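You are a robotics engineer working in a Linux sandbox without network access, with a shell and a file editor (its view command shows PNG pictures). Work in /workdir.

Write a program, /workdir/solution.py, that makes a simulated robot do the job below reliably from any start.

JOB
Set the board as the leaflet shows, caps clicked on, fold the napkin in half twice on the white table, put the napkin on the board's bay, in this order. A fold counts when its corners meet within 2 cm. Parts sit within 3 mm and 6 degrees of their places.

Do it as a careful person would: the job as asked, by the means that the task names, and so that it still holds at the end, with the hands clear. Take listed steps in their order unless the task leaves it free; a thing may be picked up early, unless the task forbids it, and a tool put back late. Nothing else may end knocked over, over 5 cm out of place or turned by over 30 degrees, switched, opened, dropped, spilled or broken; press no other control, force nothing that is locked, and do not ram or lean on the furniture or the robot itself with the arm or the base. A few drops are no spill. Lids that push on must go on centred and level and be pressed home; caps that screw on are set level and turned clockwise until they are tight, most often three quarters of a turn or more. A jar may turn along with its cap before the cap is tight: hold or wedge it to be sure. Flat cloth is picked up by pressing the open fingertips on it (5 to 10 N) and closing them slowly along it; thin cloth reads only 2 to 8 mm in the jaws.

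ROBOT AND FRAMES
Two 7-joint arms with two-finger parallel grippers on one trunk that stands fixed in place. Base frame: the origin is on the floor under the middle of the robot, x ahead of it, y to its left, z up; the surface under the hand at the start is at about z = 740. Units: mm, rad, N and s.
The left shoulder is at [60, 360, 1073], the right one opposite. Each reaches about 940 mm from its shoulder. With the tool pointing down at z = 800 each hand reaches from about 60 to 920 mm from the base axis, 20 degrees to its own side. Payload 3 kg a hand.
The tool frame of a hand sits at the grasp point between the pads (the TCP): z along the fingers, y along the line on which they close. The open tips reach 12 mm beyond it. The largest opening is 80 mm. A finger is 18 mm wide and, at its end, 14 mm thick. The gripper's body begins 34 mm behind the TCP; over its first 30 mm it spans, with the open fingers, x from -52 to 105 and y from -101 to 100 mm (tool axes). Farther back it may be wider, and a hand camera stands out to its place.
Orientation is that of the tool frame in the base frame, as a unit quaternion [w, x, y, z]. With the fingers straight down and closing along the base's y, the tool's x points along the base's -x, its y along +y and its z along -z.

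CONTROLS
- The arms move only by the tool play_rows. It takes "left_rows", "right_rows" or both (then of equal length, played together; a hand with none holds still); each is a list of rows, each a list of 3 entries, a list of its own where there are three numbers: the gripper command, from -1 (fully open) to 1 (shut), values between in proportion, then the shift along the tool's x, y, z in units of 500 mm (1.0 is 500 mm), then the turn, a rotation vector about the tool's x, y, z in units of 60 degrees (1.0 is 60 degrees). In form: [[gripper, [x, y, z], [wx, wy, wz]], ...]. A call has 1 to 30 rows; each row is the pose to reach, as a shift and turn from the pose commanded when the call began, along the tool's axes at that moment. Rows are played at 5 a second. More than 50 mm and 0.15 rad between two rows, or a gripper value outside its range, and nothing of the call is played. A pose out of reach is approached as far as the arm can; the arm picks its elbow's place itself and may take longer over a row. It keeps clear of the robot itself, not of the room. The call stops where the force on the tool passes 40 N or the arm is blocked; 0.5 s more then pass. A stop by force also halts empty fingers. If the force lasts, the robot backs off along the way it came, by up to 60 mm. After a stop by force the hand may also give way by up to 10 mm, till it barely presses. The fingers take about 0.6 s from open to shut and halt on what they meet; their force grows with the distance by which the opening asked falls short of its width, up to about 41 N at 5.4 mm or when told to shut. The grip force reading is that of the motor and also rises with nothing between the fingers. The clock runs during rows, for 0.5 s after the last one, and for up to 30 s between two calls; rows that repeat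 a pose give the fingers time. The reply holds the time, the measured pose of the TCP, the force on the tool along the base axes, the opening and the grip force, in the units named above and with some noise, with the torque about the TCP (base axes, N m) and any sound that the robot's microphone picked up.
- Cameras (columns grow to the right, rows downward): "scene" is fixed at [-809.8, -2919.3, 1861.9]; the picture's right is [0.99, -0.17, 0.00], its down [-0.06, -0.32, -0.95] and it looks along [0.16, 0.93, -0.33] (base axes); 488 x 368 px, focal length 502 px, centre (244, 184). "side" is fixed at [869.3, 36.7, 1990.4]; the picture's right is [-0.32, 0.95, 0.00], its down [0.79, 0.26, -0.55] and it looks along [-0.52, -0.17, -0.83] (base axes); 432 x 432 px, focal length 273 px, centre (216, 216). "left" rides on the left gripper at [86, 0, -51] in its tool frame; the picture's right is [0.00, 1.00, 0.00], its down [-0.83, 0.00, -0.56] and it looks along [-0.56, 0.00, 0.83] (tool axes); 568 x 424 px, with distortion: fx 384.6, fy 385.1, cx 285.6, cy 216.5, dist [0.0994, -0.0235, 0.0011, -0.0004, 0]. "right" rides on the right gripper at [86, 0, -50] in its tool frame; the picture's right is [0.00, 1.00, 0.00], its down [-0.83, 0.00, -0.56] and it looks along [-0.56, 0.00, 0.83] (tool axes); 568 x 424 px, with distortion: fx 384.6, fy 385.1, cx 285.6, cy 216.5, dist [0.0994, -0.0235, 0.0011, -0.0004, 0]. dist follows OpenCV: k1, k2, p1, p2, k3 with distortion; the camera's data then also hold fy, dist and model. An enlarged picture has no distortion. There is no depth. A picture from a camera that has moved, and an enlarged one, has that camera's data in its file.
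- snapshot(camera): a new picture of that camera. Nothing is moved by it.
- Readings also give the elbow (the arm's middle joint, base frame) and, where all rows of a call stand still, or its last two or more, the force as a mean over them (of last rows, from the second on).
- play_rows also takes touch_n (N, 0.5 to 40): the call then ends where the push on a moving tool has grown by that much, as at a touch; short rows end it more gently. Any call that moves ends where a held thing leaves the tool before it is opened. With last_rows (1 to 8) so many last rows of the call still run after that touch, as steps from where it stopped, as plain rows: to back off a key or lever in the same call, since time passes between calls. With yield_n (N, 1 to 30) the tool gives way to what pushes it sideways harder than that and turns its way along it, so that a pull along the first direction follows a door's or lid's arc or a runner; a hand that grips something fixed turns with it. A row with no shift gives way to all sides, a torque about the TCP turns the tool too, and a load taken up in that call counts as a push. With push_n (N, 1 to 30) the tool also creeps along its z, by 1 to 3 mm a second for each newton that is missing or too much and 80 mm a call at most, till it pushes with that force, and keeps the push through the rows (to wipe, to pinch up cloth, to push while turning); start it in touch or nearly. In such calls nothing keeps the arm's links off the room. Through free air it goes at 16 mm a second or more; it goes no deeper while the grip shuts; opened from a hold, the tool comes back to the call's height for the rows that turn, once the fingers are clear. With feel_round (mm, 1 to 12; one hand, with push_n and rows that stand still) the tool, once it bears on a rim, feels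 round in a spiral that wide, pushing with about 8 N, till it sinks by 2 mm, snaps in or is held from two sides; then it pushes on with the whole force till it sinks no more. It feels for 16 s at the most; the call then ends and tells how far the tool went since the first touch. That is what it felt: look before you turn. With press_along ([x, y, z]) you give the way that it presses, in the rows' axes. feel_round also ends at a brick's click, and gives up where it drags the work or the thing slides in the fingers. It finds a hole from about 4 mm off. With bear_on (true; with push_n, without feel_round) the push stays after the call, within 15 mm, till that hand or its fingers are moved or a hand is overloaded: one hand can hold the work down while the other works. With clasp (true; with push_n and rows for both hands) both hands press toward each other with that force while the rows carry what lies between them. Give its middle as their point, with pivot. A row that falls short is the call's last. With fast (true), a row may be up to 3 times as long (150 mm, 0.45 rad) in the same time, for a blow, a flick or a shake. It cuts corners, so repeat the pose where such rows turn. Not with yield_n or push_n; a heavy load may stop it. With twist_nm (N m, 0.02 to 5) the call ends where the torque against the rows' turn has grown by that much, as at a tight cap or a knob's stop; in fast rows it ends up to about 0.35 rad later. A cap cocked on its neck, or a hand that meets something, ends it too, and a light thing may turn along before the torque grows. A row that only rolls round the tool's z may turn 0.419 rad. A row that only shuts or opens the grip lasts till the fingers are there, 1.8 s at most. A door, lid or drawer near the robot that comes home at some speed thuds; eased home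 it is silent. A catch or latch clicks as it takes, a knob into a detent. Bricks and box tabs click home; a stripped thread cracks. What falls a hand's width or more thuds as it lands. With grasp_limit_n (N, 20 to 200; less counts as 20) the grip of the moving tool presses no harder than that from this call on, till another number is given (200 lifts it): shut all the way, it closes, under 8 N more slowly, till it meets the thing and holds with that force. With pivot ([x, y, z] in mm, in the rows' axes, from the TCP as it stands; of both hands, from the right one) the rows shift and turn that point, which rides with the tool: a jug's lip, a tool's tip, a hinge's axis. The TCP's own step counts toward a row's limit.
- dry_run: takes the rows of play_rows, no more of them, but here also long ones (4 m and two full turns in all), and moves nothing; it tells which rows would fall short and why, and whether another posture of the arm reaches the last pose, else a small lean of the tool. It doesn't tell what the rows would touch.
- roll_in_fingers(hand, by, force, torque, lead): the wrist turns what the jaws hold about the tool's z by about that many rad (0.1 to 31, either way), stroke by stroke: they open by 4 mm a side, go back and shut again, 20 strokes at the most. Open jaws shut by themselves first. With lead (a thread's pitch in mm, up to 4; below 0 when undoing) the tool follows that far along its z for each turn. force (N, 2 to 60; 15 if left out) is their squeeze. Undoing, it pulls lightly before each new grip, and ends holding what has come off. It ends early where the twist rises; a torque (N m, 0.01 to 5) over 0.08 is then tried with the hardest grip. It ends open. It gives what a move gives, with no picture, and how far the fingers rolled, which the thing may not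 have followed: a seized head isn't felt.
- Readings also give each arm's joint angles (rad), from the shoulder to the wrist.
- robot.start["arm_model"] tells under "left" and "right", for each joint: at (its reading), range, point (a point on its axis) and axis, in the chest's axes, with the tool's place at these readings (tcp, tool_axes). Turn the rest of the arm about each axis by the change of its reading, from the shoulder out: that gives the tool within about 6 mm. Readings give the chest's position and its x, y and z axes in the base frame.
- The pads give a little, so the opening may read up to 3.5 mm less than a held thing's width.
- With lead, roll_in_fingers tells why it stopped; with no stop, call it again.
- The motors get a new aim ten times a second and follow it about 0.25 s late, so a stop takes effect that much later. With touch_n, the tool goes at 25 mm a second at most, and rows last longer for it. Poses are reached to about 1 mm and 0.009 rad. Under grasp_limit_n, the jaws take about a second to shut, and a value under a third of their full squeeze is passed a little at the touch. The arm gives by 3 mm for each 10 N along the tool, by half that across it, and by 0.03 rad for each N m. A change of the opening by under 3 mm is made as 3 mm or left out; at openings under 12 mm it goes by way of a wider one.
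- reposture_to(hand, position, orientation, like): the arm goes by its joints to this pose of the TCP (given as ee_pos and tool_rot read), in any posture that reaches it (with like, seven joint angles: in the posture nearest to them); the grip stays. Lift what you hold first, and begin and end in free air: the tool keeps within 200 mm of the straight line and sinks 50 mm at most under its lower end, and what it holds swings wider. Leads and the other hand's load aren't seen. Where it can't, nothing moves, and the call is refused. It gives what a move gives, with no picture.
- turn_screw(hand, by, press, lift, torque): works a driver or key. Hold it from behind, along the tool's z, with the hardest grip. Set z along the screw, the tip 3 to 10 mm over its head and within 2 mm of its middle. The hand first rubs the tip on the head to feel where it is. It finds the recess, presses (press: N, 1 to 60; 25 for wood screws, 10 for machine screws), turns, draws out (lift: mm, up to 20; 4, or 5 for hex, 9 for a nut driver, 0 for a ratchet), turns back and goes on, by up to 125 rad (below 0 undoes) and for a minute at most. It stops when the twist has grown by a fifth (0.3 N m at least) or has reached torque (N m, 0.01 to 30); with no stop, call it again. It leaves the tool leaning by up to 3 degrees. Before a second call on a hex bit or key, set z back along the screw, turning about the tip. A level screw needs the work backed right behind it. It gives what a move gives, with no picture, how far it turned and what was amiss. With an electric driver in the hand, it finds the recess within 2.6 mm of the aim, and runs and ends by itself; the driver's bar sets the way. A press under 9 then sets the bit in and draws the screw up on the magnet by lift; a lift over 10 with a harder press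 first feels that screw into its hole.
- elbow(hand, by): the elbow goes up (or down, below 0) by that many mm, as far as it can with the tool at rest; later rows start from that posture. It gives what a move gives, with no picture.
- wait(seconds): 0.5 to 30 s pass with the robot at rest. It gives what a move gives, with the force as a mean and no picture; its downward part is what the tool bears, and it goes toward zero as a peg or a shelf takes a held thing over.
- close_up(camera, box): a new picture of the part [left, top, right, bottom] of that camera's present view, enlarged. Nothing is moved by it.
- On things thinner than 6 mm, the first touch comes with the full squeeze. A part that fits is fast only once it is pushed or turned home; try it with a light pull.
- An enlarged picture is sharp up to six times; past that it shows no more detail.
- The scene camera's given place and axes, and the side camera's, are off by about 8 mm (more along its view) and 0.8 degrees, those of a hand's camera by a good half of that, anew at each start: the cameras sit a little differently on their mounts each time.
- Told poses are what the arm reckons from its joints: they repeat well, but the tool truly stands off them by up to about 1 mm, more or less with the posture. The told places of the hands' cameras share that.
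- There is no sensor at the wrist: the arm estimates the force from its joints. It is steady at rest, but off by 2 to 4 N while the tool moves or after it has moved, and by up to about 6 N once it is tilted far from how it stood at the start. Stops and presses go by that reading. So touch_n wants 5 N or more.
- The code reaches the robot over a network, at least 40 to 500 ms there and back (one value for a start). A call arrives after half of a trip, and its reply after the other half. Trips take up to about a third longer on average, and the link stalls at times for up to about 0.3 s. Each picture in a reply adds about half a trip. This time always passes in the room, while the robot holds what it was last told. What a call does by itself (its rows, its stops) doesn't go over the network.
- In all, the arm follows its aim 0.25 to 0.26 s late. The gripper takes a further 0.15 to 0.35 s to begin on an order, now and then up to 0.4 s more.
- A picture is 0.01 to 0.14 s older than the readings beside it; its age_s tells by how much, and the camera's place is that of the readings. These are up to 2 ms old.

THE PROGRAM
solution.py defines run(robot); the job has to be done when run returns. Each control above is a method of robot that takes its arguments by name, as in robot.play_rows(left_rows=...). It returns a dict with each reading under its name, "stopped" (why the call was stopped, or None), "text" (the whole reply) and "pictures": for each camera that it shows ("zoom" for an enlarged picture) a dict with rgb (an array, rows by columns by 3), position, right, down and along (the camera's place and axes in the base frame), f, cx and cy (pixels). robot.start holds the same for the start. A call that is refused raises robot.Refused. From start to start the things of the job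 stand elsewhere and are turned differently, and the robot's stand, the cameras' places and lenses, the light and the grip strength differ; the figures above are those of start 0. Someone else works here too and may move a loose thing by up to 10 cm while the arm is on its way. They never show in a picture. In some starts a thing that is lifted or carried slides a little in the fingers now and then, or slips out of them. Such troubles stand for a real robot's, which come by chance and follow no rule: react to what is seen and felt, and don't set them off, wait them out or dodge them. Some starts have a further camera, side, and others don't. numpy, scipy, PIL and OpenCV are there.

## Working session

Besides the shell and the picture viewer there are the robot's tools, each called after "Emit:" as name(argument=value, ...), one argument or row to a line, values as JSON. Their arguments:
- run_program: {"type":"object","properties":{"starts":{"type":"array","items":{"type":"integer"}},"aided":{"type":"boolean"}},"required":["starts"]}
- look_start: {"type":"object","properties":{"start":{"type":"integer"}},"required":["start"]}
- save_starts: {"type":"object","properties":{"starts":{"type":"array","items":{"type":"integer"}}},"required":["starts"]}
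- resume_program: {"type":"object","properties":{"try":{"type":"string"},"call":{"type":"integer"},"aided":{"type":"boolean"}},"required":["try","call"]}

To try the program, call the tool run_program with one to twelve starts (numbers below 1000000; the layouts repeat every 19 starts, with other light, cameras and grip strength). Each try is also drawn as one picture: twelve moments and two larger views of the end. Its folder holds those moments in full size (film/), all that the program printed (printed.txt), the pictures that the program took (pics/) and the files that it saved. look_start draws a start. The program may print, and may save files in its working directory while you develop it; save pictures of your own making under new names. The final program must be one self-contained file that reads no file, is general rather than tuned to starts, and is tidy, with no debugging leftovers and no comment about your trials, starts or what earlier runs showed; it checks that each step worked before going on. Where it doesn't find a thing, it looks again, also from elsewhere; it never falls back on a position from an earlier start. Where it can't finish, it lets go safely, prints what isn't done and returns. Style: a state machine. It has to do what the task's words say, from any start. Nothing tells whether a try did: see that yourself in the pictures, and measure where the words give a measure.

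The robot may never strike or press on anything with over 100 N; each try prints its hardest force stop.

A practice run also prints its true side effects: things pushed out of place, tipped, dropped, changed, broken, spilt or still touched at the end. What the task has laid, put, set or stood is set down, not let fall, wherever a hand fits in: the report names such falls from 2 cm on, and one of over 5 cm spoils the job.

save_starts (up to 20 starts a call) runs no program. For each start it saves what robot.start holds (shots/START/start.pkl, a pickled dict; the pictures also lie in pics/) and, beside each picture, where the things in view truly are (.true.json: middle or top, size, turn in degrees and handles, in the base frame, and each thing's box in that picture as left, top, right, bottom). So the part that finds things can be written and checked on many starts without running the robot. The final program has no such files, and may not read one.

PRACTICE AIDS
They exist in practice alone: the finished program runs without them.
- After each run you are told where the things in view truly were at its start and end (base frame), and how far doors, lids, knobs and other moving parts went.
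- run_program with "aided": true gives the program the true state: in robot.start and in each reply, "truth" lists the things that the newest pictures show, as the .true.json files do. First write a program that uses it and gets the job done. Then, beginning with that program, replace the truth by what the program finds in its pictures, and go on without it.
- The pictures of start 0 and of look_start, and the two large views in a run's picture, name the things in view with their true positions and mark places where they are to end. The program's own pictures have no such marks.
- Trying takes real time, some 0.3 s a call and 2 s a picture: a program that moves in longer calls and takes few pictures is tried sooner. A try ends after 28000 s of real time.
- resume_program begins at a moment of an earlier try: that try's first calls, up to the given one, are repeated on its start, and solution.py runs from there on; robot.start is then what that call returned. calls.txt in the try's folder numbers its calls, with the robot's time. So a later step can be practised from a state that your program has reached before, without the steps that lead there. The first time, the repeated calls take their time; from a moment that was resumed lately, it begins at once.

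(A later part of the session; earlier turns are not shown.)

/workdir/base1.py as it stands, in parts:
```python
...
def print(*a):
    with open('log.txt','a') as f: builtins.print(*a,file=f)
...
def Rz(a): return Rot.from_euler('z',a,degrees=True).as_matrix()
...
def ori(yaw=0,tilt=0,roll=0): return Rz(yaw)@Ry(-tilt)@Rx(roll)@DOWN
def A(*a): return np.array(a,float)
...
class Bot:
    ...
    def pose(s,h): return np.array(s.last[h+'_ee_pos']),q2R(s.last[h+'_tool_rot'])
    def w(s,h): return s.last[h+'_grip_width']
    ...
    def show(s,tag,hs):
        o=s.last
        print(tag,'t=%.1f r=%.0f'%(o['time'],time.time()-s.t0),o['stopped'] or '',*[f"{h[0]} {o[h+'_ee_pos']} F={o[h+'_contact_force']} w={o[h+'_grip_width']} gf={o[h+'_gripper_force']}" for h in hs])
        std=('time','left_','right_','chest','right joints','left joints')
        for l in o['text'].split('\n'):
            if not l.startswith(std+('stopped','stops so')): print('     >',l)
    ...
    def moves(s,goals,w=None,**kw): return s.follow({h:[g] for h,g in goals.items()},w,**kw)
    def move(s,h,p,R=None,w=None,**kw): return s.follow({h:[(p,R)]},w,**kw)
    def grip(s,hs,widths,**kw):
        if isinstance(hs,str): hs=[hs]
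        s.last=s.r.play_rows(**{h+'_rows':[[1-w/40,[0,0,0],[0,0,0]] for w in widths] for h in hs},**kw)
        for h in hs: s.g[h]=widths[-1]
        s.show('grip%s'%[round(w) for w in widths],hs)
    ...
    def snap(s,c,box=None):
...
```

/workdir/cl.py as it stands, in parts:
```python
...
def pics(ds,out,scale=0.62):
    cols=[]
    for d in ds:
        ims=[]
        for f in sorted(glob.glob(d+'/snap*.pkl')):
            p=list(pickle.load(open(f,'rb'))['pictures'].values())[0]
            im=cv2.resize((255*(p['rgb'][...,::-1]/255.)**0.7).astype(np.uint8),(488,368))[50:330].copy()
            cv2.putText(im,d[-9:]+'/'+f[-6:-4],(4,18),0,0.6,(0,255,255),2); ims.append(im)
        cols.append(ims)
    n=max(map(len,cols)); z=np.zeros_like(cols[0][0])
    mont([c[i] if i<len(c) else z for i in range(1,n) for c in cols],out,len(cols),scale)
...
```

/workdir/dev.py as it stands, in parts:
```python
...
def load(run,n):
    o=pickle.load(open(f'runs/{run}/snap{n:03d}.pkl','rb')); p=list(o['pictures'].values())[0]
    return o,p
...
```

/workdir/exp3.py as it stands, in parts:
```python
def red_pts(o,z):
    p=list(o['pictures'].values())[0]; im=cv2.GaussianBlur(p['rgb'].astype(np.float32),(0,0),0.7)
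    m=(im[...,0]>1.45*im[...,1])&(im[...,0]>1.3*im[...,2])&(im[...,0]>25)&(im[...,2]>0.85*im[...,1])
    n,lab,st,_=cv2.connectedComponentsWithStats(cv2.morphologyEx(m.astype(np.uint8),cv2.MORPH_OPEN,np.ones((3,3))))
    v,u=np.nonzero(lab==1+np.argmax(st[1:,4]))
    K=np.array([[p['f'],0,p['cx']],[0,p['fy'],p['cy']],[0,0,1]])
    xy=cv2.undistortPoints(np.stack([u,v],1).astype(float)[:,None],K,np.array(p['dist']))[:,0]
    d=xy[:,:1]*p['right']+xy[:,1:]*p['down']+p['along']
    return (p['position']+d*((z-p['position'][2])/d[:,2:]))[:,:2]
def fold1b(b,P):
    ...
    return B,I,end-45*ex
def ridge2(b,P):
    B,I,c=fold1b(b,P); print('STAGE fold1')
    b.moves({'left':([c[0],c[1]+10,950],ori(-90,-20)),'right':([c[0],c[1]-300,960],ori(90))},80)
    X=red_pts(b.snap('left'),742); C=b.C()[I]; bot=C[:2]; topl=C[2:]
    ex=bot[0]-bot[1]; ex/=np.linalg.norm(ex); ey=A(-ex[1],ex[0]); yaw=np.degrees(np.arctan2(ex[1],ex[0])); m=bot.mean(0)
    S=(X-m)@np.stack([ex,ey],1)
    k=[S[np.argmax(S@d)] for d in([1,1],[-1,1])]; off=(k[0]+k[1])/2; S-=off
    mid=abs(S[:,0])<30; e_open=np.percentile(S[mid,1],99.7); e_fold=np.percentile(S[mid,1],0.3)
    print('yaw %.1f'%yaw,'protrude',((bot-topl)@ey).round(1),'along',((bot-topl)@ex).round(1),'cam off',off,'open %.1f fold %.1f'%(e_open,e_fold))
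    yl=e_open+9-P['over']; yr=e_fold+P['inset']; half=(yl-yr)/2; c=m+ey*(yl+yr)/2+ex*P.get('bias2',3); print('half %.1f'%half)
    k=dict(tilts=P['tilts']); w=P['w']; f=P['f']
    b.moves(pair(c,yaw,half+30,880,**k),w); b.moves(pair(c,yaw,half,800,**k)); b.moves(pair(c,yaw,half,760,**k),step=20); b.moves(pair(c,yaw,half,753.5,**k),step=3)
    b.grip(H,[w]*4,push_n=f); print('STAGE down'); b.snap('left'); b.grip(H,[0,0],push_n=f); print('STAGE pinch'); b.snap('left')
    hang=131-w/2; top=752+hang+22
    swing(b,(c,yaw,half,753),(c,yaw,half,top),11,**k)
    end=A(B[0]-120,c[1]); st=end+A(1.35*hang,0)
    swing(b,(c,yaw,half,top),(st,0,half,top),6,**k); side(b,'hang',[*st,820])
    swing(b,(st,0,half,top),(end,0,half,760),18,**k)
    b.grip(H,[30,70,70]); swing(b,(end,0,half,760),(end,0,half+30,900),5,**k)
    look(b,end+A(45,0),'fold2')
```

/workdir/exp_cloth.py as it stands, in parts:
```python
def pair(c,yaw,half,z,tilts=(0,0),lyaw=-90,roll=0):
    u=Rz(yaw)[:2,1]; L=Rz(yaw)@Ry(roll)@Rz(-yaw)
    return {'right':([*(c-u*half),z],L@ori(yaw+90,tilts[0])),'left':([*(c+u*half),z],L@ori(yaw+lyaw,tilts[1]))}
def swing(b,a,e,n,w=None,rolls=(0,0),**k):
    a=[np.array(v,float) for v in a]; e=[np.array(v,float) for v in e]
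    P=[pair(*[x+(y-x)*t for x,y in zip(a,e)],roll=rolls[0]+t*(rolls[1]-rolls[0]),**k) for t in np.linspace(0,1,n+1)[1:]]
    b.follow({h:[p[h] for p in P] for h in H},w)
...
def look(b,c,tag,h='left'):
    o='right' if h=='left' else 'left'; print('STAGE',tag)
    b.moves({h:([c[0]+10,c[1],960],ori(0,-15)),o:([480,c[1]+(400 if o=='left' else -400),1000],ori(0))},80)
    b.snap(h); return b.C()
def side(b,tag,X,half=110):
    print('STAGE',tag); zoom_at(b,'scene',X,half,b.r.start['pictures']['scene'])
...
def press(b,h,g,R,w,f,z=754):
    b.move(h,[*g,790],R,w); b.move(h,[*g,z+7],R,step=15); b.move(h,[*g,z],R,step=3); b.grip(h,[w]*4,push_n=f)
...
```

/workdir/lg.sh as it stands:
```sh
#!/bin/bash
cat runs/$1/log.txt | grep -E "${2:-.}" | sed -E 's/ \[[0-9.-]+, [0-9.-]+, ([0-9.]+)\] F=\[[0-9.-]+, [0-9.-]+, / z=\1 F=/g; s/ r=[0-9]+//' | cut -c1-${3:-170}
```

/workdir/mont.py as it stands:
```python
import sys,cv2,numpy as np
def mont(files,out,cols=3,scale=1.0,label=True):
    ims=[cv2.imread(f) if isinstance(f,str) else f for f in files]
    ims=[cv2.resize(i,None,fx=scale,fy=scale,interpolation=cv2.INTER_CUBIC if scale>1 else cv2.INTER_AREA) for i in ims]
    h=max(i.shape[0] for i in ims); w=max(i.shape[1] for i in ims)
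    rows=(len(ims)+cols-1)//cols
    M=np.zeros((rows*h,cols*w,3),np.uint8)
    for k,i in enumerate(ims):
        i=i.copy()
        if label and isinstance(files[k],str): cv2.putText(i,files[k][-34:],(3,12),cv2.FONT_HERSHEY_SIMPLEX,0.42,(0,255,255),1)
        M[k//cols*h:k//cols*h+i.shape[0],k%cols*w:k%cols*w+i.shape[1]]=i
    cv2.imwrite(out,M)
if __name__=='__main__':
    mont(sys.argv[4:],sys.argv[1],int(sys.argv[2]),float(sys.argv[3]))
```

```bash
cd /workdir; grep -E "RES|slide|grip|>" runs/019_start95/log.txt | cut -c1-150
```

```text
grip[70, 70, 70, 70, 70] t=40.3 r=11  l [470.0, 129.8, 754.3] F=[0.1, 1.8, 4.3] w=69.6 gf=0.0
slide t=42.2 r=20  l [457.1, 130.2, 754.4] F=[0.4, 3.4, 3.5] w=69.6 gf=0.0
RES 4 0 hand [-12.9   0.4   0.1] corners [-12. -10. -11. -12.]
grip[70, 70, 70, 70, 70] t=48.8 r=36  l [458.6, 129.6, 754.1] F=[0.9, 2.4, 8.9] w=69.6 gf=0.1
slide t=50.7 r=43  l [472.0, 129.7, 754.3] F=[-1.8, 1.7, 8.8] w=69.6 gf=0.1
RES 8 0 hand [13.4  0.1  0.2] corners [13. 12. 12. 13.]
grip[70, 70, 70, 70, 70] t=57.1 r=56  l [471.2, 127.7, 754.2] F=[-0.5, 2.4, 12.4] w=69.6 gf=0.5
slide t=58.9 r=62  l [459.3, 126.8, 754.3] F=[4.1, 0.7, 14.1] w=69.6 gf=0.0
RES 14 0 hand [-11.9  -0.9   0.1] corners [-12. -12. -12. -12.]
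grip[70, 70, 70, 70, 70] t=65.3 r=77  l [460.1, 126.9, 754.2] F=[-2.1, 3.2, 22.3] w=69.6 gf=0.3
slide t=67.3 r=85  l [473.8, 126.0, 754.2] F=[-5.1, 0.9, 20.0] w=69.6 gf=0.0
RES 22 0 hand [13.7 -0.9  0. ] corners [13. 14. 14. 14.]
grip[70, 70, 70, 70, 70] t=73.7 r=98  l [474.0, 126.2, 754.2] F=[-3.2, 6.4, 28.1] w=69.6 gf=0.0
slide t=75.6 r=106  l [465.4, 125.0, 754.1] F=[9.7, 2.0, 30.3] w=69.6 gf=0.3
RES 30 0 hand [-8.6 -1.2 -0.1] corners [-11. -11. -12. -11.]
grip[70, 70, 70, 70, 70] t=82.3 r=119  l [461.6, 126.6, 755.6] F=[-0.2, 3.0, 6.5] w=69.6 gf=0.1
slide t=84.4 r=124  l [474.4, 126.2, 755.6] F=[-0.7, 1.9, 7.8] w=69.6 gf=0.0
RES 8 -12 hand [12.8 -0.4  0. ] corners [11. 12. 13. 11.]
grip[70, 70, 70, 70, 70] t=91.0 r=137  l [472.9, 125.6, 755.6] F=[-0.6, 4.7, 13.8] w=69.6 gf=0.1
slide t=92.8 r=143  l [461.1, 125.8, 755.4] F=[3.2, 2.0, 12.2] w=69.6 gf=0.1
RES 14 -12 hand [-11.8   0.2  -0.2] corners [-12. -12. -12. -13.]
grip[70, 70, 70, 70, 70] t=99.3 r=157  l [461.2, 126.9, 755.5] F=[-0.9, 5.4, 22.5] w=69.6 gf=0.7
slide t=101.2 r=163  l [473.7, 125.8, 755.5] F=[-5.7, -0.4, 24.8] w=69.6 gf=0.0
RES 22 -12 hand [12.5 -1.1  0. ] corners [10. 12. 12. 11.]
```

```bash
cd /workdir; for d in runs/013_* runs/014_* runs/015_*; do echo $d; grep -m1 "snap" $d/log.txt | cut -c1-150; grep -m1 snapshot $d/calls.txt; done; sed -n '/^def fold2/,/^def [a-eg-z]/p' runs/014_start*/solution.py | head -40; grep -h PARAMS= -A3 runs/014_start*/solution.py | head -4
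```

```text
runs/013_start24
   snap 1 left [[651, 28, 741], [391, 31, 741], [389, 26, 742], [648, 30, 742]] 757.0 0.54
8 12.1 s snapshot
runs/014_start36
   snap 1 left [[591, -55, 741], [336, -44, 741], [337, -53, 741], [586, -62, 741]] 778.0 0.38
15 35.4 s snapshot
runs/014_start38
   snap 1 left [[601, 30, 741], [341, 30, 741], [340, 25, 742], [597, 31, 742]] 756.0 0.54
15 37.7 s snapshot
runs/014_start43
   snap 1 left [[653, 28, 741], [392, 29, 741], [391, 26, 742], [648, 30, 742]] 756.0 0.53
15 34.4 s snapshot
runs/014_start44
   snap 1 left [[653, -21, 741], [392, -21, 741], [391, -25, 742], [650, -19, 742]] 756.0 0.53
15 34.3 s snapshot
runs/015_start55
   snap 1 left [[608, 98, 741], [407, -68, 741], [411, -72, 742], [605, 100, 742]] 757.0 0.54
15 38.4 s snapshot
runs/015_start57
   snap 1 left [[609, 150, 741], [410, -18, 741], [411, -21, 742], [605, 149, 742]] 756.0 0.54
15 39.8 s snapshot
runs/015_start62
   snap 1 left [[660, 149, 741], [459, -17, 741], [462, -21, 741], [657, 150, 742]] 756.0 0.54
15 32.0 s snapshot
runs/015_start63
   snap 1 left [[659, 98, 741], [458, -67, 741], [460, -71, 742], [655, 98, 742]] 756.0 0.54
15 34.3 s snapshot
PARAMS={38:D,43:{**D,'zend':32,'anchor':8},44:{**D,'zend':30,'roll':-25,'w':62,'anchor':14},36:{**D,'w':55,'f':26,'follow':0,'anchor':12,'fr':20}}
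--
PARAMS={38:D,43:{**D,'zend':32,'anchor':8},44:{**D,'zend':30,'roll':-25,'w':62,'anchor':14},36:{**D,'w':55,'f':26,'follow':0,'anchor':12,'fr':20}}
--
```

```bash
cd /workdir; cat > exp4.py <<'E'
BOX=[150,260,420,424]
def zz(b,tag): print('STAGE',tag); b.snap('right',BOX)
def frame(b,ins_open,ins_fold):
    C=b.C(); o=np.argsort(C[:,0]); ex=C[o[2:]].mean(0)-C[o[:2]].mean(0); ex/=np.linalg.norm(ex); ey=A(-ex[1],ex[0])
    half=(126-ins_open-ins_fold)/2
    return C.mean(0)+ey*(ins_open+half),np.degrees(np.arctan2(ex[1],ex[0])),half
def main(b):
    b.snap('left')
    for w,f,staged,lim in[(50,8,1,None),(50,16,1,None),(46,12,0,35),(54,12,0,35)]:
        c,yaw,half=frame(b,13,4); print('TRIAL',w,f,staged,lim)
        b.moves(pair(c,yaw,half+(30 if b.pose('left')[0][2]>900 else 0),860),w); b.moves(pair(c,yaw,half,790),w); b.moves(pair(c,yaw,half,760),step=20); b.moves(pair(c,yaw,half,754),step=3)
        b.grip(H,[w]*4,push_n=f)
        kw={'grasp_limit_n':lim} if lim else {}
        if staged:
            for x in(40,28,14): b.grip(H,[x,x],push_n=f); zz(b,'w%d'%x)
        b.grip(H,[0,0],push_n=f,**kw); zz(b,'shut')
        b.moves(pair(c,yaw,half,800),step=10); zz(b,'up')
        b.moves(pair(c,yaw,half,755),step=10); b.grip(H,[0]*3,push_n=5); b.grip(H,[20,35,w+4,w+4],push_n=5)
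        b.moves(pair(c,yaw,half,790),step=20); zz(b,'restored')
E
cat base1.py exp_cloth.py exp4.py > solution.py
```

```text
(no output)
```

Emit:
resume_program(
  try="014_start38",
  call=15,
  aided=true,
)

```text
start 38: the program ran to its end; ended at 140 s after 69 calls; force stops 1, the hardest at 40 N; side effects: none; picture: runs/020_start38/film.png
truly, at the start (base frame, mm): small martini glass middle [675.0, 222.0, 796.0], turned 63.0 degrees; copper cup middle [652.0, -3.0, 761.0], turned 176.0 degrees; olive dish middle [451.0, -311.0, 753.0], turned 174.0 degrees; vermouth atomiser middle [384.0, -330.0, 778.0], turned -99.0 degrees; small carafe middle [777.0, -339.0, 784.0], turned -33.0 degrees; carafe stopper middle [765.0, 179.0, 752.0], turned 30.0 degrees; atomiser cap middle [721.0, -190.0, 752.0], turned -12.0 degrees; napkin middle [478.0, 105.0, 740.0], its own corners [[345.0, 241.0, 741.0], [341.0, -19.0, 742.0], [604.0, -26.0, 741.0], [608.0, 234.0, 741.0]], 100% lying open; white table top [675.0, 410.0, 740.0], turned 90.0 degrees; board's bay top [450.0, -160.0, 753.0], turned -90.0 degrees; small holder middle [660.0, 104.0, 746.0], turned -90.0 degrees; martini board middle [515.0, -160.0, 751.0], turned -90.0 degrees; lemon bitters bottle middle [525.0, -495.0, 792.0], turned 12.0 degrees; plum bitters bottle middle [607.0, -495.0, 792.0], turned 12.0 degrees; orange dasher middle [464.0, -520.0, 772.0], turned 90.0 degrees; orange bitters bottle middle [690.0, -495.0, 792.0], turned 0.0 degrees
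truly, at the end (base frame, mm): small martini glass middle [675.0, 222.0, 796.0], turned 63.0 degrees; copper cup middle [652.0, -3.0, 761.0], turned 176.0 degrees; olive dish middle [451.0, -311.0, 753.0], turned 174.0 degrees; vermouth atomiser middle [384.0, -330.0, 778.0], turned -99.0 degrees; small carafe middle [777.0, -339.0, 784.0], turned -33.0 degrees; atomiser cap middle [721.0, -190.0, 752.0], turned -12.0 degrees; napkin middle [478.0, 85.0, 745.0], its own corners [[597.0, 33.0, 741.0], [400.0, 8.0, 741.0], [399.0, -9.0, 741.0], [582.0, 35.0, 742.0]], 44% lying open; white table top [675.0, 410.0, 740.0], turned 90.0 degrees; board's bay top [450.0, -160.0, 753.0], turned -90.0 degrees; small holder middle [660.0, 104.0, 746.0], turned -90.0 degrees; martini board middle [515.0, -160.0, 751.0], turned -90.0 degrees; green t-shirt middle [504.0, 601.0, 753.0], its own corners (two of the hem, then the upper outer ends) [[698.0, 376.0, 742.0], [699.0, 796.0, 741.0], [379.0, 855.0, 752.0], [394.0, 368.0, 776.0]], the middle of its top edge [367.0, 612.0, 743.0], 45% lying open
```

```bash
cd /workdir; ./lg.sh 020_start38 "TRIAL|snap|grip\[0, 0\]|stopp|>|z=800" 190; cat > zm.py <<'E'
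import sys,glob,pickle,numpy as np,cv2
from mont import mont
d=sys.argv[1]; cols=int(sys.argv[2]); ims=[]
sel=eval(sys.argv[4]) if len(sys.argv)>4 else None
for f in sorted(glob.glob('runs/'+d+'/snap*.pkl')):
    if sel is not None and int(f[-7:-4]) not in sel: continue
    p=list(pickle.load(open(f,'rb'))['pictures'].values())[0]; im=p['rgb'][...,::-1]
    im=(255*(im/255.)**0.6).astype(np.uint8); im=cv2.resize(im,(480,int(480*im.shape[0]/im.shape[1])))
    cv2.putText(im,f.split('/')[1][-9:]+'/'+f[-7:-4],(4,18),0,0.6,(0,255,255),2); ims.append(im)
h=min(i.shape[0] for i in ims)
mont([cv2.resize(i,(480,h)) for i in ims],'v/a.png',cols,float(sys.argv[3]))
E
python3 zm.py 020_start38 6 0.66 "range(2,30)"
```

```text
   snap 1 left [[601, 30, 741], [341, 30, 741], [340, 25, 742], [597, 31, 742]] 756.0 0.54
TRIAL 50 8 1 None
   snap 2 right [[599, 31, 741], [348, 41, 741], [346, 36, 742], [595, 34, 742]] 759.0 0.5
   snap 3 right [[595, 32, 741], [351, 43, 741], [353, 33, 741], [589, 34, 742]] 760.0 0.49
   snap 4 right [[596, 31, 741], [350, 46, 741], [361, 31, 741], [580, 28, 742]] 762.0 0.48
grip[0, 0] t=55.6  r z=754.4 F=9.3] w=2.0 gf=35.7 l z=754.2 F=7.5] w=1.4 gf=35.9
   snap 5 right [[596, 24, 741], [349, 50, 741], [362, 32, 741], [576, 20, 742]] 761.0 0.48
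   snap 6 right [[598, 25, 741], [347, 52, 741], [374, 34, 741], [562, 11, 741]] 798.0 0.46
   snap 7 right [[601, 17, 741], [342, 52, 741], [343, 42, 741], [598, 25, 742]] 759.0 0.51
TRIAL 50 16 1 None
   snap 8 right [[598, 20, 741], [349, 51, 741], [350, 41, 741], [594, 27, 742]] 761.0 0.5
grip[28, 28] t=80.3 stopped in row 1 (right hand): the held thing left the tool; the commanded pose is now the measured one r z=754.6 F=2.2] w=25.9 gf=0.1 l z=753.7 F=-0.6] w=25.9 gf=0.5
   snap 9 right [[597, 21, 741], [352, 50, 741], [353, 39, 741], [589, 27, 742]] 763.0 0.49
   snap 10 right [[601, 27, 741], [356, 54, 741], [360, 40, 741], [584, 28, 742]] 765.0 0.47
grip[0, 0] t=89.0  r z=754.4 F=14.7] w=5.9 gf=4.0 l z=753.4 F=16.1] w=1.7 gf=35.8
   snap 11 right [[600, 31, 741], [359, 59, 741], [366, 47, 741], [581, 31, 742]] 787.0 0.42
   snap 12 right [[597, 51, 741], [364, 75, 741], [373, 61, 741], [570, 43, 742]] 805.0 0.4
   snap 13 right [[611, 30, 741], [354, 73, 741], [349, 65, 741], [600, 35, 742]] 765.0 0.5
TRIAL 46 12 0 35
grip[0, 0] t=113.7  r z=754.2 F=12.0] w=7.9 gf=4.5 l z=753.1 F=13.3] w=0.0 gf=26.5
   snap 14 right [[597, 38, 741], [374, 50, 741], [368, 38, 741], [583, 41, 742]] 773.0 0.43
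   snap 15 right [[582, 31, 741], [376, 46, 741], [374, 31, 741], [560, 34, 742]] 795.0 0.39
grip[20, 35, 50, 50] t=119.5 stopped in row 1 (left hand): the force on the tool passed its limit at 40 N (the readings are from after the stop); the commanded pose is now the measured one r
   snap 16 right [[596, 28, 741], [366, 49, 741], [358, 38, 741], [577, 32, 742]] 774.0 0.46
TRIAL 54 12 0 35
grip[0, 0] t=132.3  r z=754.4 F=11.8] w=6.0 gf=4.9 l z=753.3 F=12.1] w=1.4 gf=35.4
   snap 17 right [[574, 30, 741], [394, 36, 741], [388, 24, 741], [555, 34, 742]] 777.0 0.38
   snap 18 right [[554, 34, 741], [406, 27, 741], [404, 14, 741], [537, 36, 742]] 818.0 0.33
   snap 19 right [[597, 33, 741], [400, 8, 741], [399, -9, 741], [582, 35, 742]] 769.0 0.44
```

View /workdir/v/a.png

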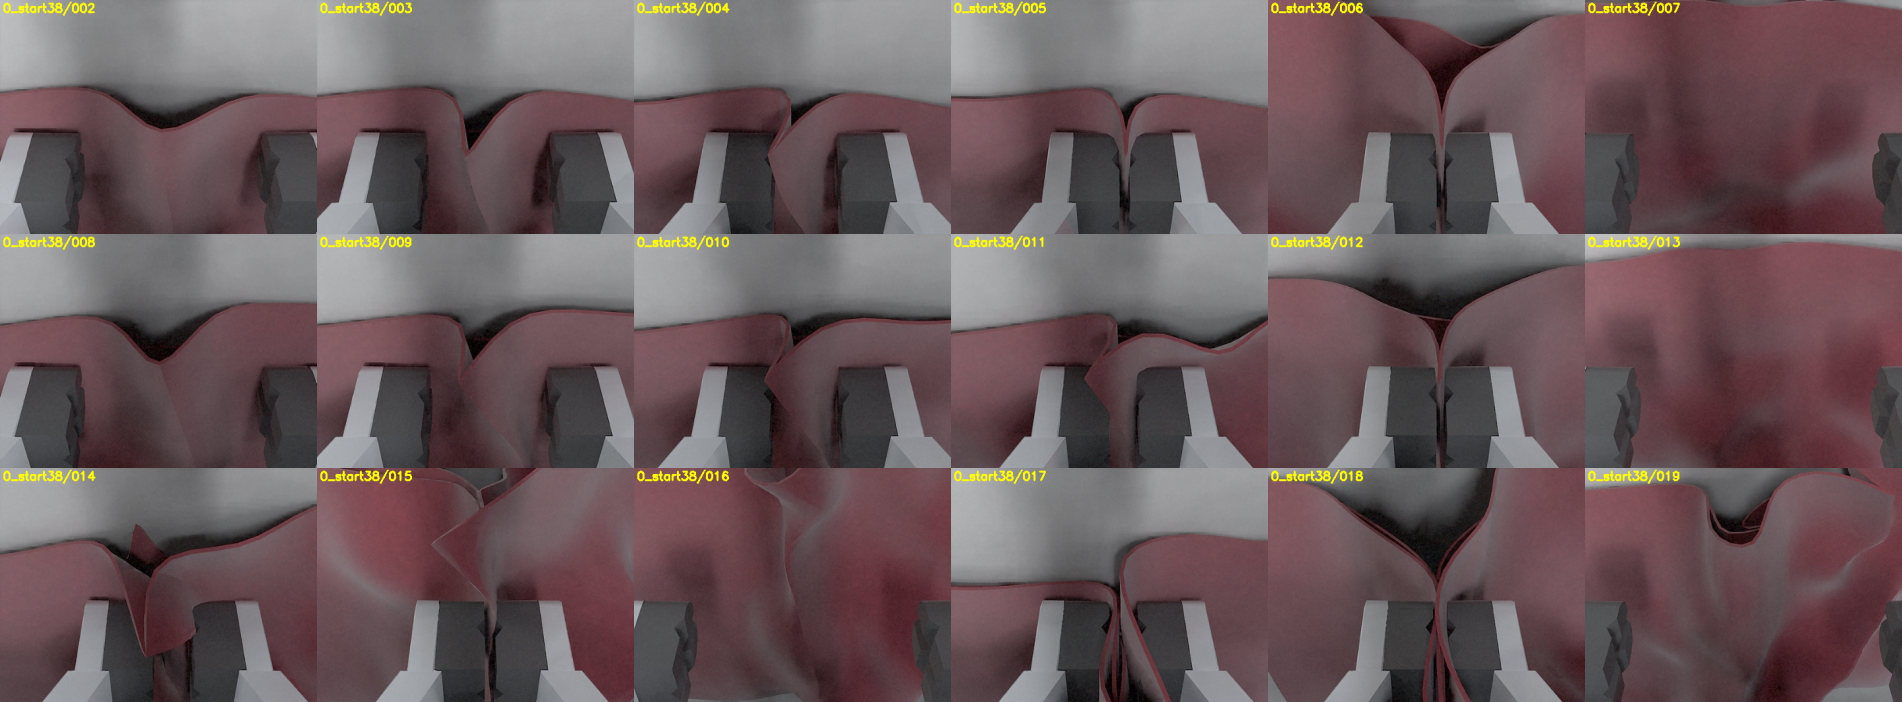

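```bash
cd /workdir
python3 - <<'E'
s=open('exp3.py').read()
s=s[:s.index('def ridge2')]+'''def frame(b,I,io,if_):
    C=b.C()[I]; ex=C[[0,2]].mean(0)-C[[1,3]].mean(0); ex/=np.linalg.norm(ex); ey=A(-ex[1],ex[0]); half=(126-io-if_)/2
    return C.mean(0)-ey*(io+half),np.degrees(np.arctan2(ex[1],ex[0])),half
def ridge2(b,P):
    B,I,c=fold1b(b,P); print('STAGE fold1')
    b.moves({'left':([c[0],c[1]+10,950],ori(-90,-20)),'right':([c[0],c[1]-300,960],ori(90))},80); b.snap('left')
    k=dict(tilts=P['tilts']); w=P['w']; f=P['f']; h='left'
    for n in range(3):
        c,yaw,half=frame(b,I,P['io'],P['if']); c=c+Rz(yaw)[:2,0]*P.get('bias2',0)
        G=pair(c,yaw,half,754,**k); p,R=G[h]; p=A(*p)
        if n==0: b.move(h,p+A(0,0,80),R,w)
        press(b,h,p[:2],R,w,f); b.grip(h,[0,0],push_n=f); print('STAGE pinch'); b.snap(h,[150,260,420,424])
        if 2.9<b.w(h)<5.2 or n==2: break
        b.grip(h,[0]*2,push_n=5); b.grip(h,[20,35,w+4,w+4],push_n=5); b.move(h,[*p[:2],790],R,step=20); b.snap(h)
    h='right'; p,R=G[h]; p=A(*p); w2=P.get('w2',w); b.move(h,p+A(0,-40,110),R,w2); b.move(h,p+A(0,0,60),R)
    press(b,h,p[:2],R,w2,10); b.grip(h,[0,0],push_n=10); print('STAGE both'); b.show('both',H); b.snap(h,[150,260,420,424])
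    hang=131-w/2; top=752+hang+22
    for _ in range(2):
        if b.pose('left')[0][2]<top-9: b.moves(pair(c,yaw,half,top,**k),step=11)
    end=A(B[0]-120,c[1]); st=end+A(1.35*hang,0)
    swing(b,(c,yaw,half,top),(st,0,half,top),6,**k); side(b,'hang',[*st,820])
    swing(b,(st,0,half,top),(end,0,half,760),18,**k)
    b.grip(H,[30,70,70]); swing(b,(end,0,half,760),(end,0,half+30,900),5,**k)
    look(b,end+A(45,0),'fold2')
'''
open('exp3.py','w').write(s)
E
cat > par.py <<'E'
Z={'fn':ridge2,'bias':2.5,'io':13,'if':5,'tilts':(0,0),'w':50,'f':12}
PARAMS={209:Z,214:{**Z,'w':54},215:{**Z,'w':46},226:{**Z,'f':20},228:{**Z,'f':20,'w':54},233:{**Z,'tilts':(14,-8),'io':12},234:{**Z,'tilts':(14,-8),'f':20},245:{**Z,'io':17,'if':2}}
E
cat base1.py exp_cloth.py exp3.py par.py > solution.py; python3 -c "import ast;ast.parse(open('solution.py').read())"
```

```text
(no output)
```

Emit:
run_program(
  starts=[209,214,215,226,228,233,234,245],
  aided=true,
)

```text
start 209: the program ran to its end; ended at 81 s after 37 calls; force stops 0; side effects: none; picture: runs/021_start209/film.png
truly, at the start (base frame, mm): small martini glass middle [675.0, 222.0, 796.0], turned 63.0 degrees; copper cup middle [652.0, -3.0, 761.0], turned 176.0 degrees; olive dish middle [451.0, -311.0, 753.0], turned 174.0 degrees; vermouth atomiser middle [384.0, -330.0, 778.0], turned -99.0 degrees; small carafe middle [777.0, -339.0, 784.0], turned -33.0 degrees; carafe stopper middle [765.0, 179.0, 752.0], turned 30.0 degrees; atomiser cap middle [721.0, -190.0, 752.0], turned -12.0 degrees; napkin middle [478.0, 105.0, 740.0], its own corners [[345.0, 241.0, 741.0], [341.0, -19.0, 742.0], [604.0, -26.0, 741.0], [608.0, 234.0, 741.0]], 100% lying open; white table top [675.0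, 410.0, 740.0], turned 90.0 degrees; board's bay top [450.0, -160.0, 753.0], turned -90.0 degrees; small holder middle [660.0, 104.0, 746.0], turned -90.0 degrees; martini board middle [515.0, -160.0, 751.0], turned -90.0 degrees; lemon bitters bottle middle [525.0, -495.0, 792.0], turned 12.0 degrees; plum bitters bottle middle [607.0, -495.0, 792.0], turned 12.0 degrees; orange bitters bottle middle [690.0, -495.0, 792.0], turned 0.0 degrees
truly, at the end (base frame, mm): small martini glass middle [675.0, 222.0, 796.0], turned 63.0 degrees; copper cup middle [652.0, -3.0, 761.0], turned 176.0 degrees; olive dish middle [451.0, -311.0, 753.0], turned 174.0 degrees; vermouth atomiser middle [384.0, -330.0, 778.0], turned -99.0 degrees; small carafe middle [777.0, -339.0, 784.0], turned -33.0 degrees; atomiser cap middle [721.0, -190.0, 752.0], turned -12.0 degrees; napkin middle [454.0, 40.0, 750.0], its own corners [[489.0, 70.0, 742.0], [560.0, 63.0, 741.0], [533.0, 103.0, 741.0], [474.0, 98.0, 741.0]], 34% lying open; white table top [675.0, 410.0, 740.0], turned 90.0 degrees; board's bay top [450.0, -160.0, 753.0], turned -90.0 degrees; lemon bitters bottle middle [525.0, -495.0, 792.0], turned 12.0 degrees; orange dasher middle [464.0, -520.0, 772.0], turned 90.0 degrees; plum bitters bottle middle [607.0, -495.0, 792.0], turned 12.0 degrees; small holder middle [660.0, 104.0, 746.0], turned -90.0 degrees; martini board middle [515.0, -160.0, 751.0], turned -90.0 degrees; green dasher middle [464.0, -570.0, 772.0], turned 90.0 degrees; orange bitters bottle middle [690.0, -495.0, 792.0], turned 0.0 degrees

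start 214: the program ran to its end; ended at 101 s after 57 calls; force stops 0; side effects: none; picture: runs/021_start214/film.png
truly, at the start (base frame, mm): small martini glass middle [817.0, 171.0, 796.0], turned 115.0 degrees; copper cup middle [769.0, -1.0, 761.0], turned -139.0 degrees; olive dish middle [547.0, -333.0, 753.0], turned -118.0 degrees; vermouth atomiser middle [438.0, -355.0, 778.0], turned -178.0 degrees; small carafe middle [777.0, -99.0, 784.0], turned 155.0 degrees; carafe stopper middle [727.0, 289.0, 752.0], turned 71.0 degrees; atomiser cap middle [782.0, 162.0, 752.0], turned 30.0 degrees; napkin middle [517.0, 113.0, 740.0], its own corners [[362.0, 224.0, 741.0], [402.0, -32.0, 742.0], [662.0, 5.0, 741.0], [622.0, 262.0, 741.0]], 100% lying open; white table top [725.0, 410.0, 740.0], turned 90.0 degrees; board's bay top [500.0, -160.0, 753.0], turned -90.0 degrees; martini board middle [565.0, -160.0, 751.0], turned -90.0 degrees; small holder middle [717.0, 124.0, 746.0], turned -83.0 degrees; lemon bitters bottle middle [575.0, -495.0, 792.0], turned 12.0 degrees; plum bitters bottle middle [657.0, -495.0, 792.0], turned 12.0 degrees
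truly, at the end (base frame, mm): small martini glass middle [817.0, 171.0, 796.0], turned 115.0 degrees; copper cup middle [769.0, -1.0, 761.0], turned -139.0 degrees; olive dish middle [547.0, -333.0, 753.0], turned -118.0 degrees; vermouth atomiser middle [438.0, -355.0, 778.0], turned -178.0 degrees; small carafe middle [777.0, -99.0, 784.0], turned 155.0 degrees; atomiser cap middle [782.0, 162.0, 752.0], turned 30.0 degrees; napkin middle [504.0, 44.0, 746.0], its own corners [[553.0, 80.0, 741.0], [591.0, 78.0, 741.0], [562.0, 122.0, 741.0], [551.0, 98.0, 741.0]], 32% lying open; white table top [725.0, 410.0, 740.0], turned 90.0 degrees; board's bay top [500.0, -160.0, 753.0], turned -90.0 degrees; lemon bitters bottle middle [575.0, -495.0, 792.0], turned 12.0 degrees; orange dasher middle [514.0, -520.0, 772.0], turned 90.0 degrees; blue dust cap middle [462.0, -520.0, 757.0], turned 90.0 degrees; martini board middle [565.0, -160.0, 751.0], turned -90.0 degrees; small holder middle [717.0, 124.0, 746.0], turned -83.0 degrees; plum bitters bottle middle [657.0, -495.0, 792.0], turned 12.0 degrees; green dasher middle [514.0, -570.0, 772.0], turned 90.0 degrees

start 215: the program ran to its end; ended at 92 s after 57 calls; force stops 0; side effects: none; picture: runs/021_start215/film.png
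truly, at the start (base frame, mm): small martini glass middle [814.0, 234.0, 796.0], turned 113.0 degrees; copper cup middle [731.0, -46.0, 761.0], turned 79.0 degrees; olive dish middle [473.0, -387.0, 753.0], turned 62.0 degrees; vermouth atomiser middle [561.0, -405.0, 778.0], turned 94.0 degrees; small carafe middle [714.0, -374.0, 784.0], turned -126.0 degrees; carafe stopper middle [737.0, 184.0, 752.0], turned 158.0 degrees; atomiser cap middle [798.0, 13.0, 752.0], turned -44.0 degrees; napkin middle [521.0, 96.0, 740.0], its own corners [[396.0, 239.0, 741.0], [377.0, -20.0, 742.0], [639.0, -42.0, 741.0], [658.0, 217.0, 741.0]], 100% lying open; white table top [725.0, 360.0, 740.0], turned 90.0 degrees; board's bay top [500.0, -210.0, 753.0], turned -90.0 degrees; martini board middle [565.0, -210.0, 751.0], turned -90.0 degrees; small holder middle [710.0, 54.0, 746.0], turned -90.0 degrees; lemon bitters bottle middle [575.0, -545.0, 792.0], turned 12.0 degrees; plum bitters bottle middle [657.0, -545.0, 792.0], turned 12.0 degrees; orange bitters bottle middle [740.0, -545.0, 792.0], turned 0.0 degrees
truly, at the end (base frame, mm): small martini glass middle [814.0, 234.0, 796.0], turned 113.0 degrees; copper cup middle [731.0, -46.0, 761.0], turned 79.0 degrees; olive dish middle [473.0, -387.0, 753.0], turned 62.0 degrees; vermouth atomiser middle [561.0, -405.0, 778.0], turned 94.0 degrees; small carafe middle [714.0, -374.0, 784.0], turned -126.0 degrees; carafe stopper middle [737.0, 184.0, 752.0], turned 158.0 degrees; napkin middle [510.0, -4.0, 748.0], its own corners [[585.0, 15.0, 741.0], [618.0, -55.0, 741.0], [563.0, 86.0, 741.0], [535.0, 70.0, 741.0]], 35% lying open; white table top [725.0, 360.0, 740.0], turned 90.0 degrees; board's bay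 top [500.0, -210.0, 753.0], turned -90.0 degrees; lemon bitters bottle middle [575.0, -545.0, 792.0], turned 12.0 degrees; orange dasher middle [514.0, -570.0, 772.0], turned 90.0 degrees; blue dust cap middle [462.0, -570.0, 757.0], turned 90.0 degrees; small holder middle [710.0, 54.0, 746.0], turned -90.0 degrees; martini board middle [565.0, -210.0, 751.0], turned -90.0 degrees; plum bitters bottle middle [657.0, -545.0, 792.0], turned 12.0 degrees; green dasher middle [514.0, -620.0, 772.0], turned 90.0 degrees

start 226: the program ran to its end; ended at 106 s after 57 calls; force stops 0; side effects: none; picture: runs/021_start226/film.png
truly, at the start (base frame, mm): small martini glass middle [758.0, 90.0, 796.0], turned 47.0 degrees; copper cup middle [646.0, 294.0, 761.0], turned 114.0 degrees; olive dish middle [359.0, -368.0, 753.0], turned 112.0 degrees; vermouth atomiser middle [708.0, -418.0, 778.0], turned 26.0 degrees; small carafe middle [433.0, -362.0, 784.0], turned 0.0 degrees; carafe stopper middle [641.0, 171.0, 752.0], turned 93.0 degrees; atomiser cap middle [642.0, 218.0, 752.0], turned 118.0 degrees; napkin middle [461.0, 66.0, 740.0], its own corners [[313.0, 186.0, 741.0], [340.0, -73.0, 742.0], [601.0, -49.0, 741.0], [575.0, 209.0, 741.0]], 100% lying open; white table top [675.0, 360.0, 740.0], turned 90.0 degrees; board's bay top [450.0, -210.0, 753.0], turned -90.0 degrees; plum bitters bottle middle [607.0, -545.0, 792.0], turned 12.0 degrees; lemon bitters bottle middle [525.0, -545.0, 792.0], turned 12.0 degrees; orange bitters bottle middle [690.0, -545.0, 792.0], turned 0.0 degrees; martini board middle [515.0, -210.0, 751.0], turned -90.0 degrees; small holder middle [660.0, 54.0, 746.0], turned -90.0 degrees; leaflet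 middle [904.0, -194.0, 873.0], turned -91.0 degrees
truly, at the end (base frame, mm): small martini glass middle [758.0, 90.0, 796.0], turned 47.0 degrees; copper cup middle [646.0, 294.0, 761.0], turned 114.0 degrees; olive dish middle [359.0, -368.0, 753.0], turned 112.0 degrees; vermouth atomiser middle [708.0, -418.0, 778.0], turned 26.0 degrees; small carafe middle [433.0, -362.0, 784.0], turned 0.0 degrees; atomiser cap middle [642.0, 218.0, 752.0], turned 118.0 degrees; napkin middle [465.0, -6.0, 749.0], its own corners [[486.0, 34.0, 741.0], [562.0, 7.0, 741.0], [528.0, 64.0, 741.0], [488.0, 67.0, 741.0]], 31% lying open; board's bay top [450.0, -210.0, 753.0], turned -90.0 degrees; lemon bitters bottle middle [525.0, -545.0, 792.0], turned 12.0 degrees; orange dasher middle [464.0, -570.0, 772.0], turned 90.0 degrees; plum bitters bottle middle [607.0, -545.0, 792.0], turned 12.0 degrees; small holder middle [660.0, 54.0, 746.0], turned -90.0 degrees; blue dust cap middle [412.0, -570.0, 757.0], turned 90.0 degrees; martini board middle [515.0, -210.0, 751.0], turned -90.0 degrees; green dasher middle [464.0, -620.0, 772.0], turned 90.0 degrees; orange bitters bottle middle [690.0, -545.0, 792.0], turned 0.0 degrees

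start 228: the program ran to its end; ended at 102 s after 57 calls; force stops 0; side effects: none; picture: runs/021_start228/film.png
truly, at the start (base frame, mm): small martini glass middle [675.0, 222.0, 796.0], turned 63.0 degrees; copper cup middle [652.0, -3.0, 761.0], turned 176.0 degrees; olive dish middle [451.0, -311.0, 753.0], turned 174.0 degrees; vermouth atomiser middle [384.0, -330.0, 778.0], turned -99.0 degrees; small carafe middle [777.0, -339.0, 784.0], turned -33.0 degrees; carafe stopper middle [765.0, 179.0, 752.0], turned 30.0 degrees; atomiser cap middle [721.0, -190.0, 752.0], turned -12.0 degrees; napkin middle [478.0, 105.0, 740.0], its own corners [[345.0, 241.0, 741.0], [341.0, -19.0, 742.0], [604.0, -26.0, 741.0], [608.0, 234.0, 741.0]], 100% lying open; white table top [675.0, 410.0, 740.0], turned 90.0 degrees; board's bay top [450.0, -160.0, 753.0], turned -90.0 degrees; martini board middle [515.0, -160.0, 751.0], turned -90.0 degrees; small holder middle [660.0, 104.0, 746.0], turned -90.0 degrees; lemon bitters bottle middle [525.0, -495.0, 792.0], turned 12.0 degrees; plum bitters bottle middle [607.0, -495.0, 792.0], turned 12.0 degrees; orange bitters bottle middle [690.0, -495.0, 792.0], turned 0.0 degrees
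truly, at the end (base frame, mm): small martini glass middle [675.0, 222.0, 796.0], turned 63.0 degrees; copper cup middle [652.0, -3.0, 761.0], turned 176.0 degrees; olive dish middle [451.0, -311.0, 753.0], turned 174.0 degrees; vermouth atomiser middle [384.0, -330.0, 778.0], turned -99.0 degrees; small carafe middle [777.0, -339.0, 784.0], turned -33.0 degrees; atomiser cap middle [721.0, -190.0, 752.0], turned -12.0 degrees; napkin middle [459.0, 42.0, 749.0], its own corners [[503.0, 5.0, 741.0], [547.0, 71.0, 741.0], [521.0, 107.0, 741.0], [487.0, 113.0, 741.0]], 28% lying open; white table top [675.0, 410.0, 740.0], turned 90.0 degrees; board's bay top [450.0, -160.0, 753.0], turned -90.0 degrees; lemon bitters bottle middle [525.0, -495.0, 792.0], turned 12.0 degrees; orange dasher middle [464.0, -520.0, 772.0], turned 90.0 degrees; plum bitters bottle middle [607.0, -495.0, 792.0], turned 12.0 degrees; small holder middle [660.0, 104.0, 746.0], turned -90.0 degrees; martini board middle [515.0, -160.0, 751.0], turned -90.0 degrees; orange bitters bottle middle [690.0, -495.0, 792.0], turned 0.0 degrees; dasher holder middle [438.0, -645.0, 747.0], turned -90.0 degrees

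start 233: the program ran to its end; ended at 69 s after 37 calls; force stops 1, the hardest at 40 N; side effects: none; picture: runs/021_start233/film.png
truly, at the start (base frame, mm): small martini glass middle [817.0, 171.0, 796.0], turned 115.0 degrees; copper cup middle [769.0, -1.0, 761.0], turned -139.0 degrees; olive dish middle [547.0, -333.0, 753.0], turned -118.0 degrees; vermouth atomiser middle [438.0, -355.0, 778.0], turned -178.0 degrees; small carafe middle [777.0, -99.0, 784.0], turned 155.0 degrees; carafe stopper middle [727.0, 289.0, 752.0], turned 71.0 degrees; atomiser cap middle [782.0, 162.0, 752.0], turned 30.0 degrees; napkin middle [517.0, 113.0, 740.0], its own corners [[362.0, 224.0, 741.0], [402.0, -32.0, 742.0], [662.0, 5.0, 741.0], [622.0, 262.0, 741.0]], 100% lying open; white table top [725.0, 410.0, 740.0], turned 90.0 degrees; board's bay top [500.0, -160.0, 753.0], turned -90.0 degrees; martini board middle [565.0, -160.0, 751.0], turned -90.0 degrees; small holder middle [717.0, 124.0, 746.0], turned -83.0 degrees; lemon bitters bottle middle [575.0, -495.0, 792.0], turned 12.0 degrees; plum bitters bottle middle [657.0, -495.0, 792.0], turned 12.0 degrees; orange bitters bottle middle [740.0, -495.0, 792.0], turned 0.0 degrees; leaflet middle [937.0, -104.0, 873.0], turned -94.0 degrees
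truly, at the end (base frame, mm): small martini glass middle [817.0, 171.0, 796.0], turned 115.0 degrees; copper cup middle [769.0, -1.0, 761.0], turned -139.0 degrees; olive dish middle [547.0, -333.0, 753.0], turned -118.0 degrees; vermouth atomiser middle [438.0, -355.0, 778.0], turned -178.0 degrees; small carafe middle [777.0, -99.0, 784.0], turned 155.0 degrees; atomiser cap middle [782.0, 162.0, 752.0], turned 30.0 degrees; napkin middle [517.0, 49.0, 747.0], its own corners [[558.0, 100.0, 741.0], [613.0, 48.0, 741.0], [561.0, 127.0, 744.0], [552.0, 130.0, 741.0]], 32% lying open; white table top [725.0, 410.0, 740.0], turned 90.0 degrees; board's bay top [500.0, -160.0, 753.0], turned -90.0 degrees; lemon bitters bottle middle [575.0, -495.0, 792.0], turned 12.0 degrees; orange dasher middle [514.0, -520.0, 772.0], turned 90.0 degrees; blue dust cap middle [462.0, -520.0, 757.0], turned 90.0 degrees; martini board middle [565.0, -160.0, 751.0], turned -90.0 degrees; small holder middle [717.0, 124.0, 746.0], turned -83.0 degrees; plum bitters bottle middle [657.0, -495.0, 792.0], turned 12.0 degrees; green dasher middle [514.0, -570.0, 772.0], turned 90.0 degrees

start 234: the program ran to its end; ended at 73 s after 37 calls; force stops 1, the hardest at 40 N; side effects: none; picture: runs/021_start234/film.png
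truly, at the start (base frame, mm): small martini glass middle [814.0, 233.0, 796.0], turned 113.0 degrees; copper cup middle [731.0, -47.0, 761.0], turned 79.0 degrees; olive dish middle [473.0, -387.0, 753.0], turned 62.0 degrees; vermouth atomiser middle [561.0, -405.0, 778.0], turned 94.0 degrees; small carafe middle [713.0, -374.0, 784.0], turned -126.0 degrees; carafe stopper middle [737.0, 184.0, 752.0], turned 158.0 degrees; atomiser cap middle [798.0, 13.0, 752.0], turned -44.0 degrees; napkin middle [521.0, 95.0, 740.0], its own corners [[396.0, 239.0, 741.0], [377.0, -20.0, 742.0], [639.0, -42.0, 741.0], [658.0, 217.0, 741.0]], 100% lying open; white table top [725.0, 360.0, 740.0], turned 90.0 degrees; board's bay top [500.0, -210.0, 753.0], turned -90.0 degrees; martini board middle [565.0, -210.0, 751.0], turned -90.0 degrees; small holder middle [710.0, 54.0, 746.0], turned -90.0 degrees; lemon bitters bottle middle [575.0, -545.0, 792.0], turned 12.0 degrees; plum bitters bottle middle [657.0, -545.0, 792.0], turned 12.0 degrees; orange bitters bottle middle [740.0, -545.0, 792.0], turned 0.0 degrees; leaflet middle [946.0, -193.0, 873.0], turned -94.0 degrees
truly, at the end (base frame, mm): small martini glass middle [814.0, 233.0, 796.0], turned 113.0 degrees; copper cup middle [731.0, -47.0, 761.0], turned 79.0 degrees; olive dish middle [473.0, -387.0, 753.0], turned 62.0 degrees; vermouth atomiser middle [561.0, -405.0, 778.0], turned 94.0 degrees; small carafe middle [713.0, -374.0, 784.0], turned -126.0 degrees; carafe stopper middle [737.0, 184.0, 752.0], turned 158.0 degrees; napkin middle [506.0, -1.0, 748.0], its own corners [[534.0, 37.0, 741.0], [578.0, 38.0, 741.0], [561.0, 77.0, 741.0], [554.0, 59.0, 741.0]], 30% lying open; white table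 top [725.0, 360.0, 740.0], turned 90.0 degrees; board's bay top [500.0, -210.0, 753.0], turned -90.0 degrees; lemon bitters bottle middle [575.0, -545.0, 792.0], turned 12.0 degrees; orange dasher middle [514.0, -570.0, 772.0], turned 90.0 degrees; blue dust cap middle [462.0, -570.0, 757.0], turned 90.0 degrees; small holder middle [710.0, 54.0, 746.0], turned -90.0 degrees; martini board middle [565.0, -210.0, 751.0], turned -90.0 degrees; plum bitters bottle middle [657.0, -545.0, 792.0], turned 12.0 degrees; green dasher middle [514.0, -620.0, 772.0], turned 90.0 degrees

start 245: the program ran to its end; ended at 74 s after 37 calls; force stops 0; side effects: none; picture: runs/021_start245/film.png
truly, at the start (base frame, mm): small martini glass middle [758.0, 89.0, 796.0], turned 47.0 degrees; copper cup middle [646.0, 294.0, 761.0], turned 114.0 degrees; olive dish middle [359.0, -368.0, 753.0], turned 112.0 degrees; vermouth atomiser middle [708.0, -419.0, 778.0], turned 26.0 degrees; small carafe middle [433.0, -362.0, 784.0], turned 0.0 degrees; carafe stopper middle [641.0, 171.0, 752.0], turned 93.0 degrees; atomiser cap middle [642.0, 218.0, 752.0], turned 118.0 degrees; napkin middle [462.0, 66.0, 740.0], its own corners [[313.0, 185.0, 741.0], [340.0, -73.0, 742.0], [601.0, -50.0, 741.0], [575.0, 209.0, 741.0]], 100% lying open; white table top [675.0, 360.0, 740.0], turned 90.0 degrees; board's bay top [450.0, -210.0, 753.0], turned -90.0 degrees; martini board middle [515.0, -210.0, 751.0], turned -90.0 degrees; plum bitters bottle middle [607.0, -545.0, 792.0], turned 12.0 degrees; orange bitters bottle middle [690.0, -545.0, 792.0], turned 0.0 degrees; small holder middle [660.0, 54.0, 746.0], turned -90.0 degrees; lemon bitters bottle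 middle [525.0, -545.0, 792.0], turned 12.0 degrees; leaflet middle [904.0, -194.0, 873.0], turned -91.0 degrees
truly, at the end (base frame, mm): small martini glass middle [758.0, 89.0, 796.0], turned 47.0 degrees; copper cup middle [646.0, 294.0, 761.0], turned 114.0 degrees; olive dish middle [359.0, -368.0, 753.0], turned 112.0 degrees; vermouth atomiser middle [708.0, -419.0, 778.0], turned 26.0 degrees; small carafe middle [433.0, -362.0, 784.0], turned 0.0 degrees; carafe stopper middle [641.0, 171.0, 752.0], turned 93.0 degrees; atomiser cap middle [642.0, 218.0, 752.0], turned 118.0 degrees; napkin middle [463.0, 29.0, 750.0], its own corners [[340.0, 40.0, 741.0], [595.0, 47.0, 741.0], [510.0, 70.0, 742.0], [505.0, 72.0, 742.0]], 30% lying open; white table top [675.0, 360.0, 740.0], turned 90.0 degrees; board's bay top [450.0, -210.0, 753.0], turned -90.0 degrees; lemon bitters bottle middle [525.0, -545.0, 792.0], turned 12.0 degrees; orange dasher middle [464.0, -570.0, 772.0], turned 90.0 degrees; plum bitters bottle middle [607.0, -545.0, 792.0], turned 12.0 degrees; small holder middle [660.0, 54.0, 746.0], turned -90.0 degrees; martini board middle [515.0, -210.0, 751.0], turned -90.0 degrees; orange bitters bottle middle [690.0, -545.0, 792.0], turned 0.0 degrees
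```

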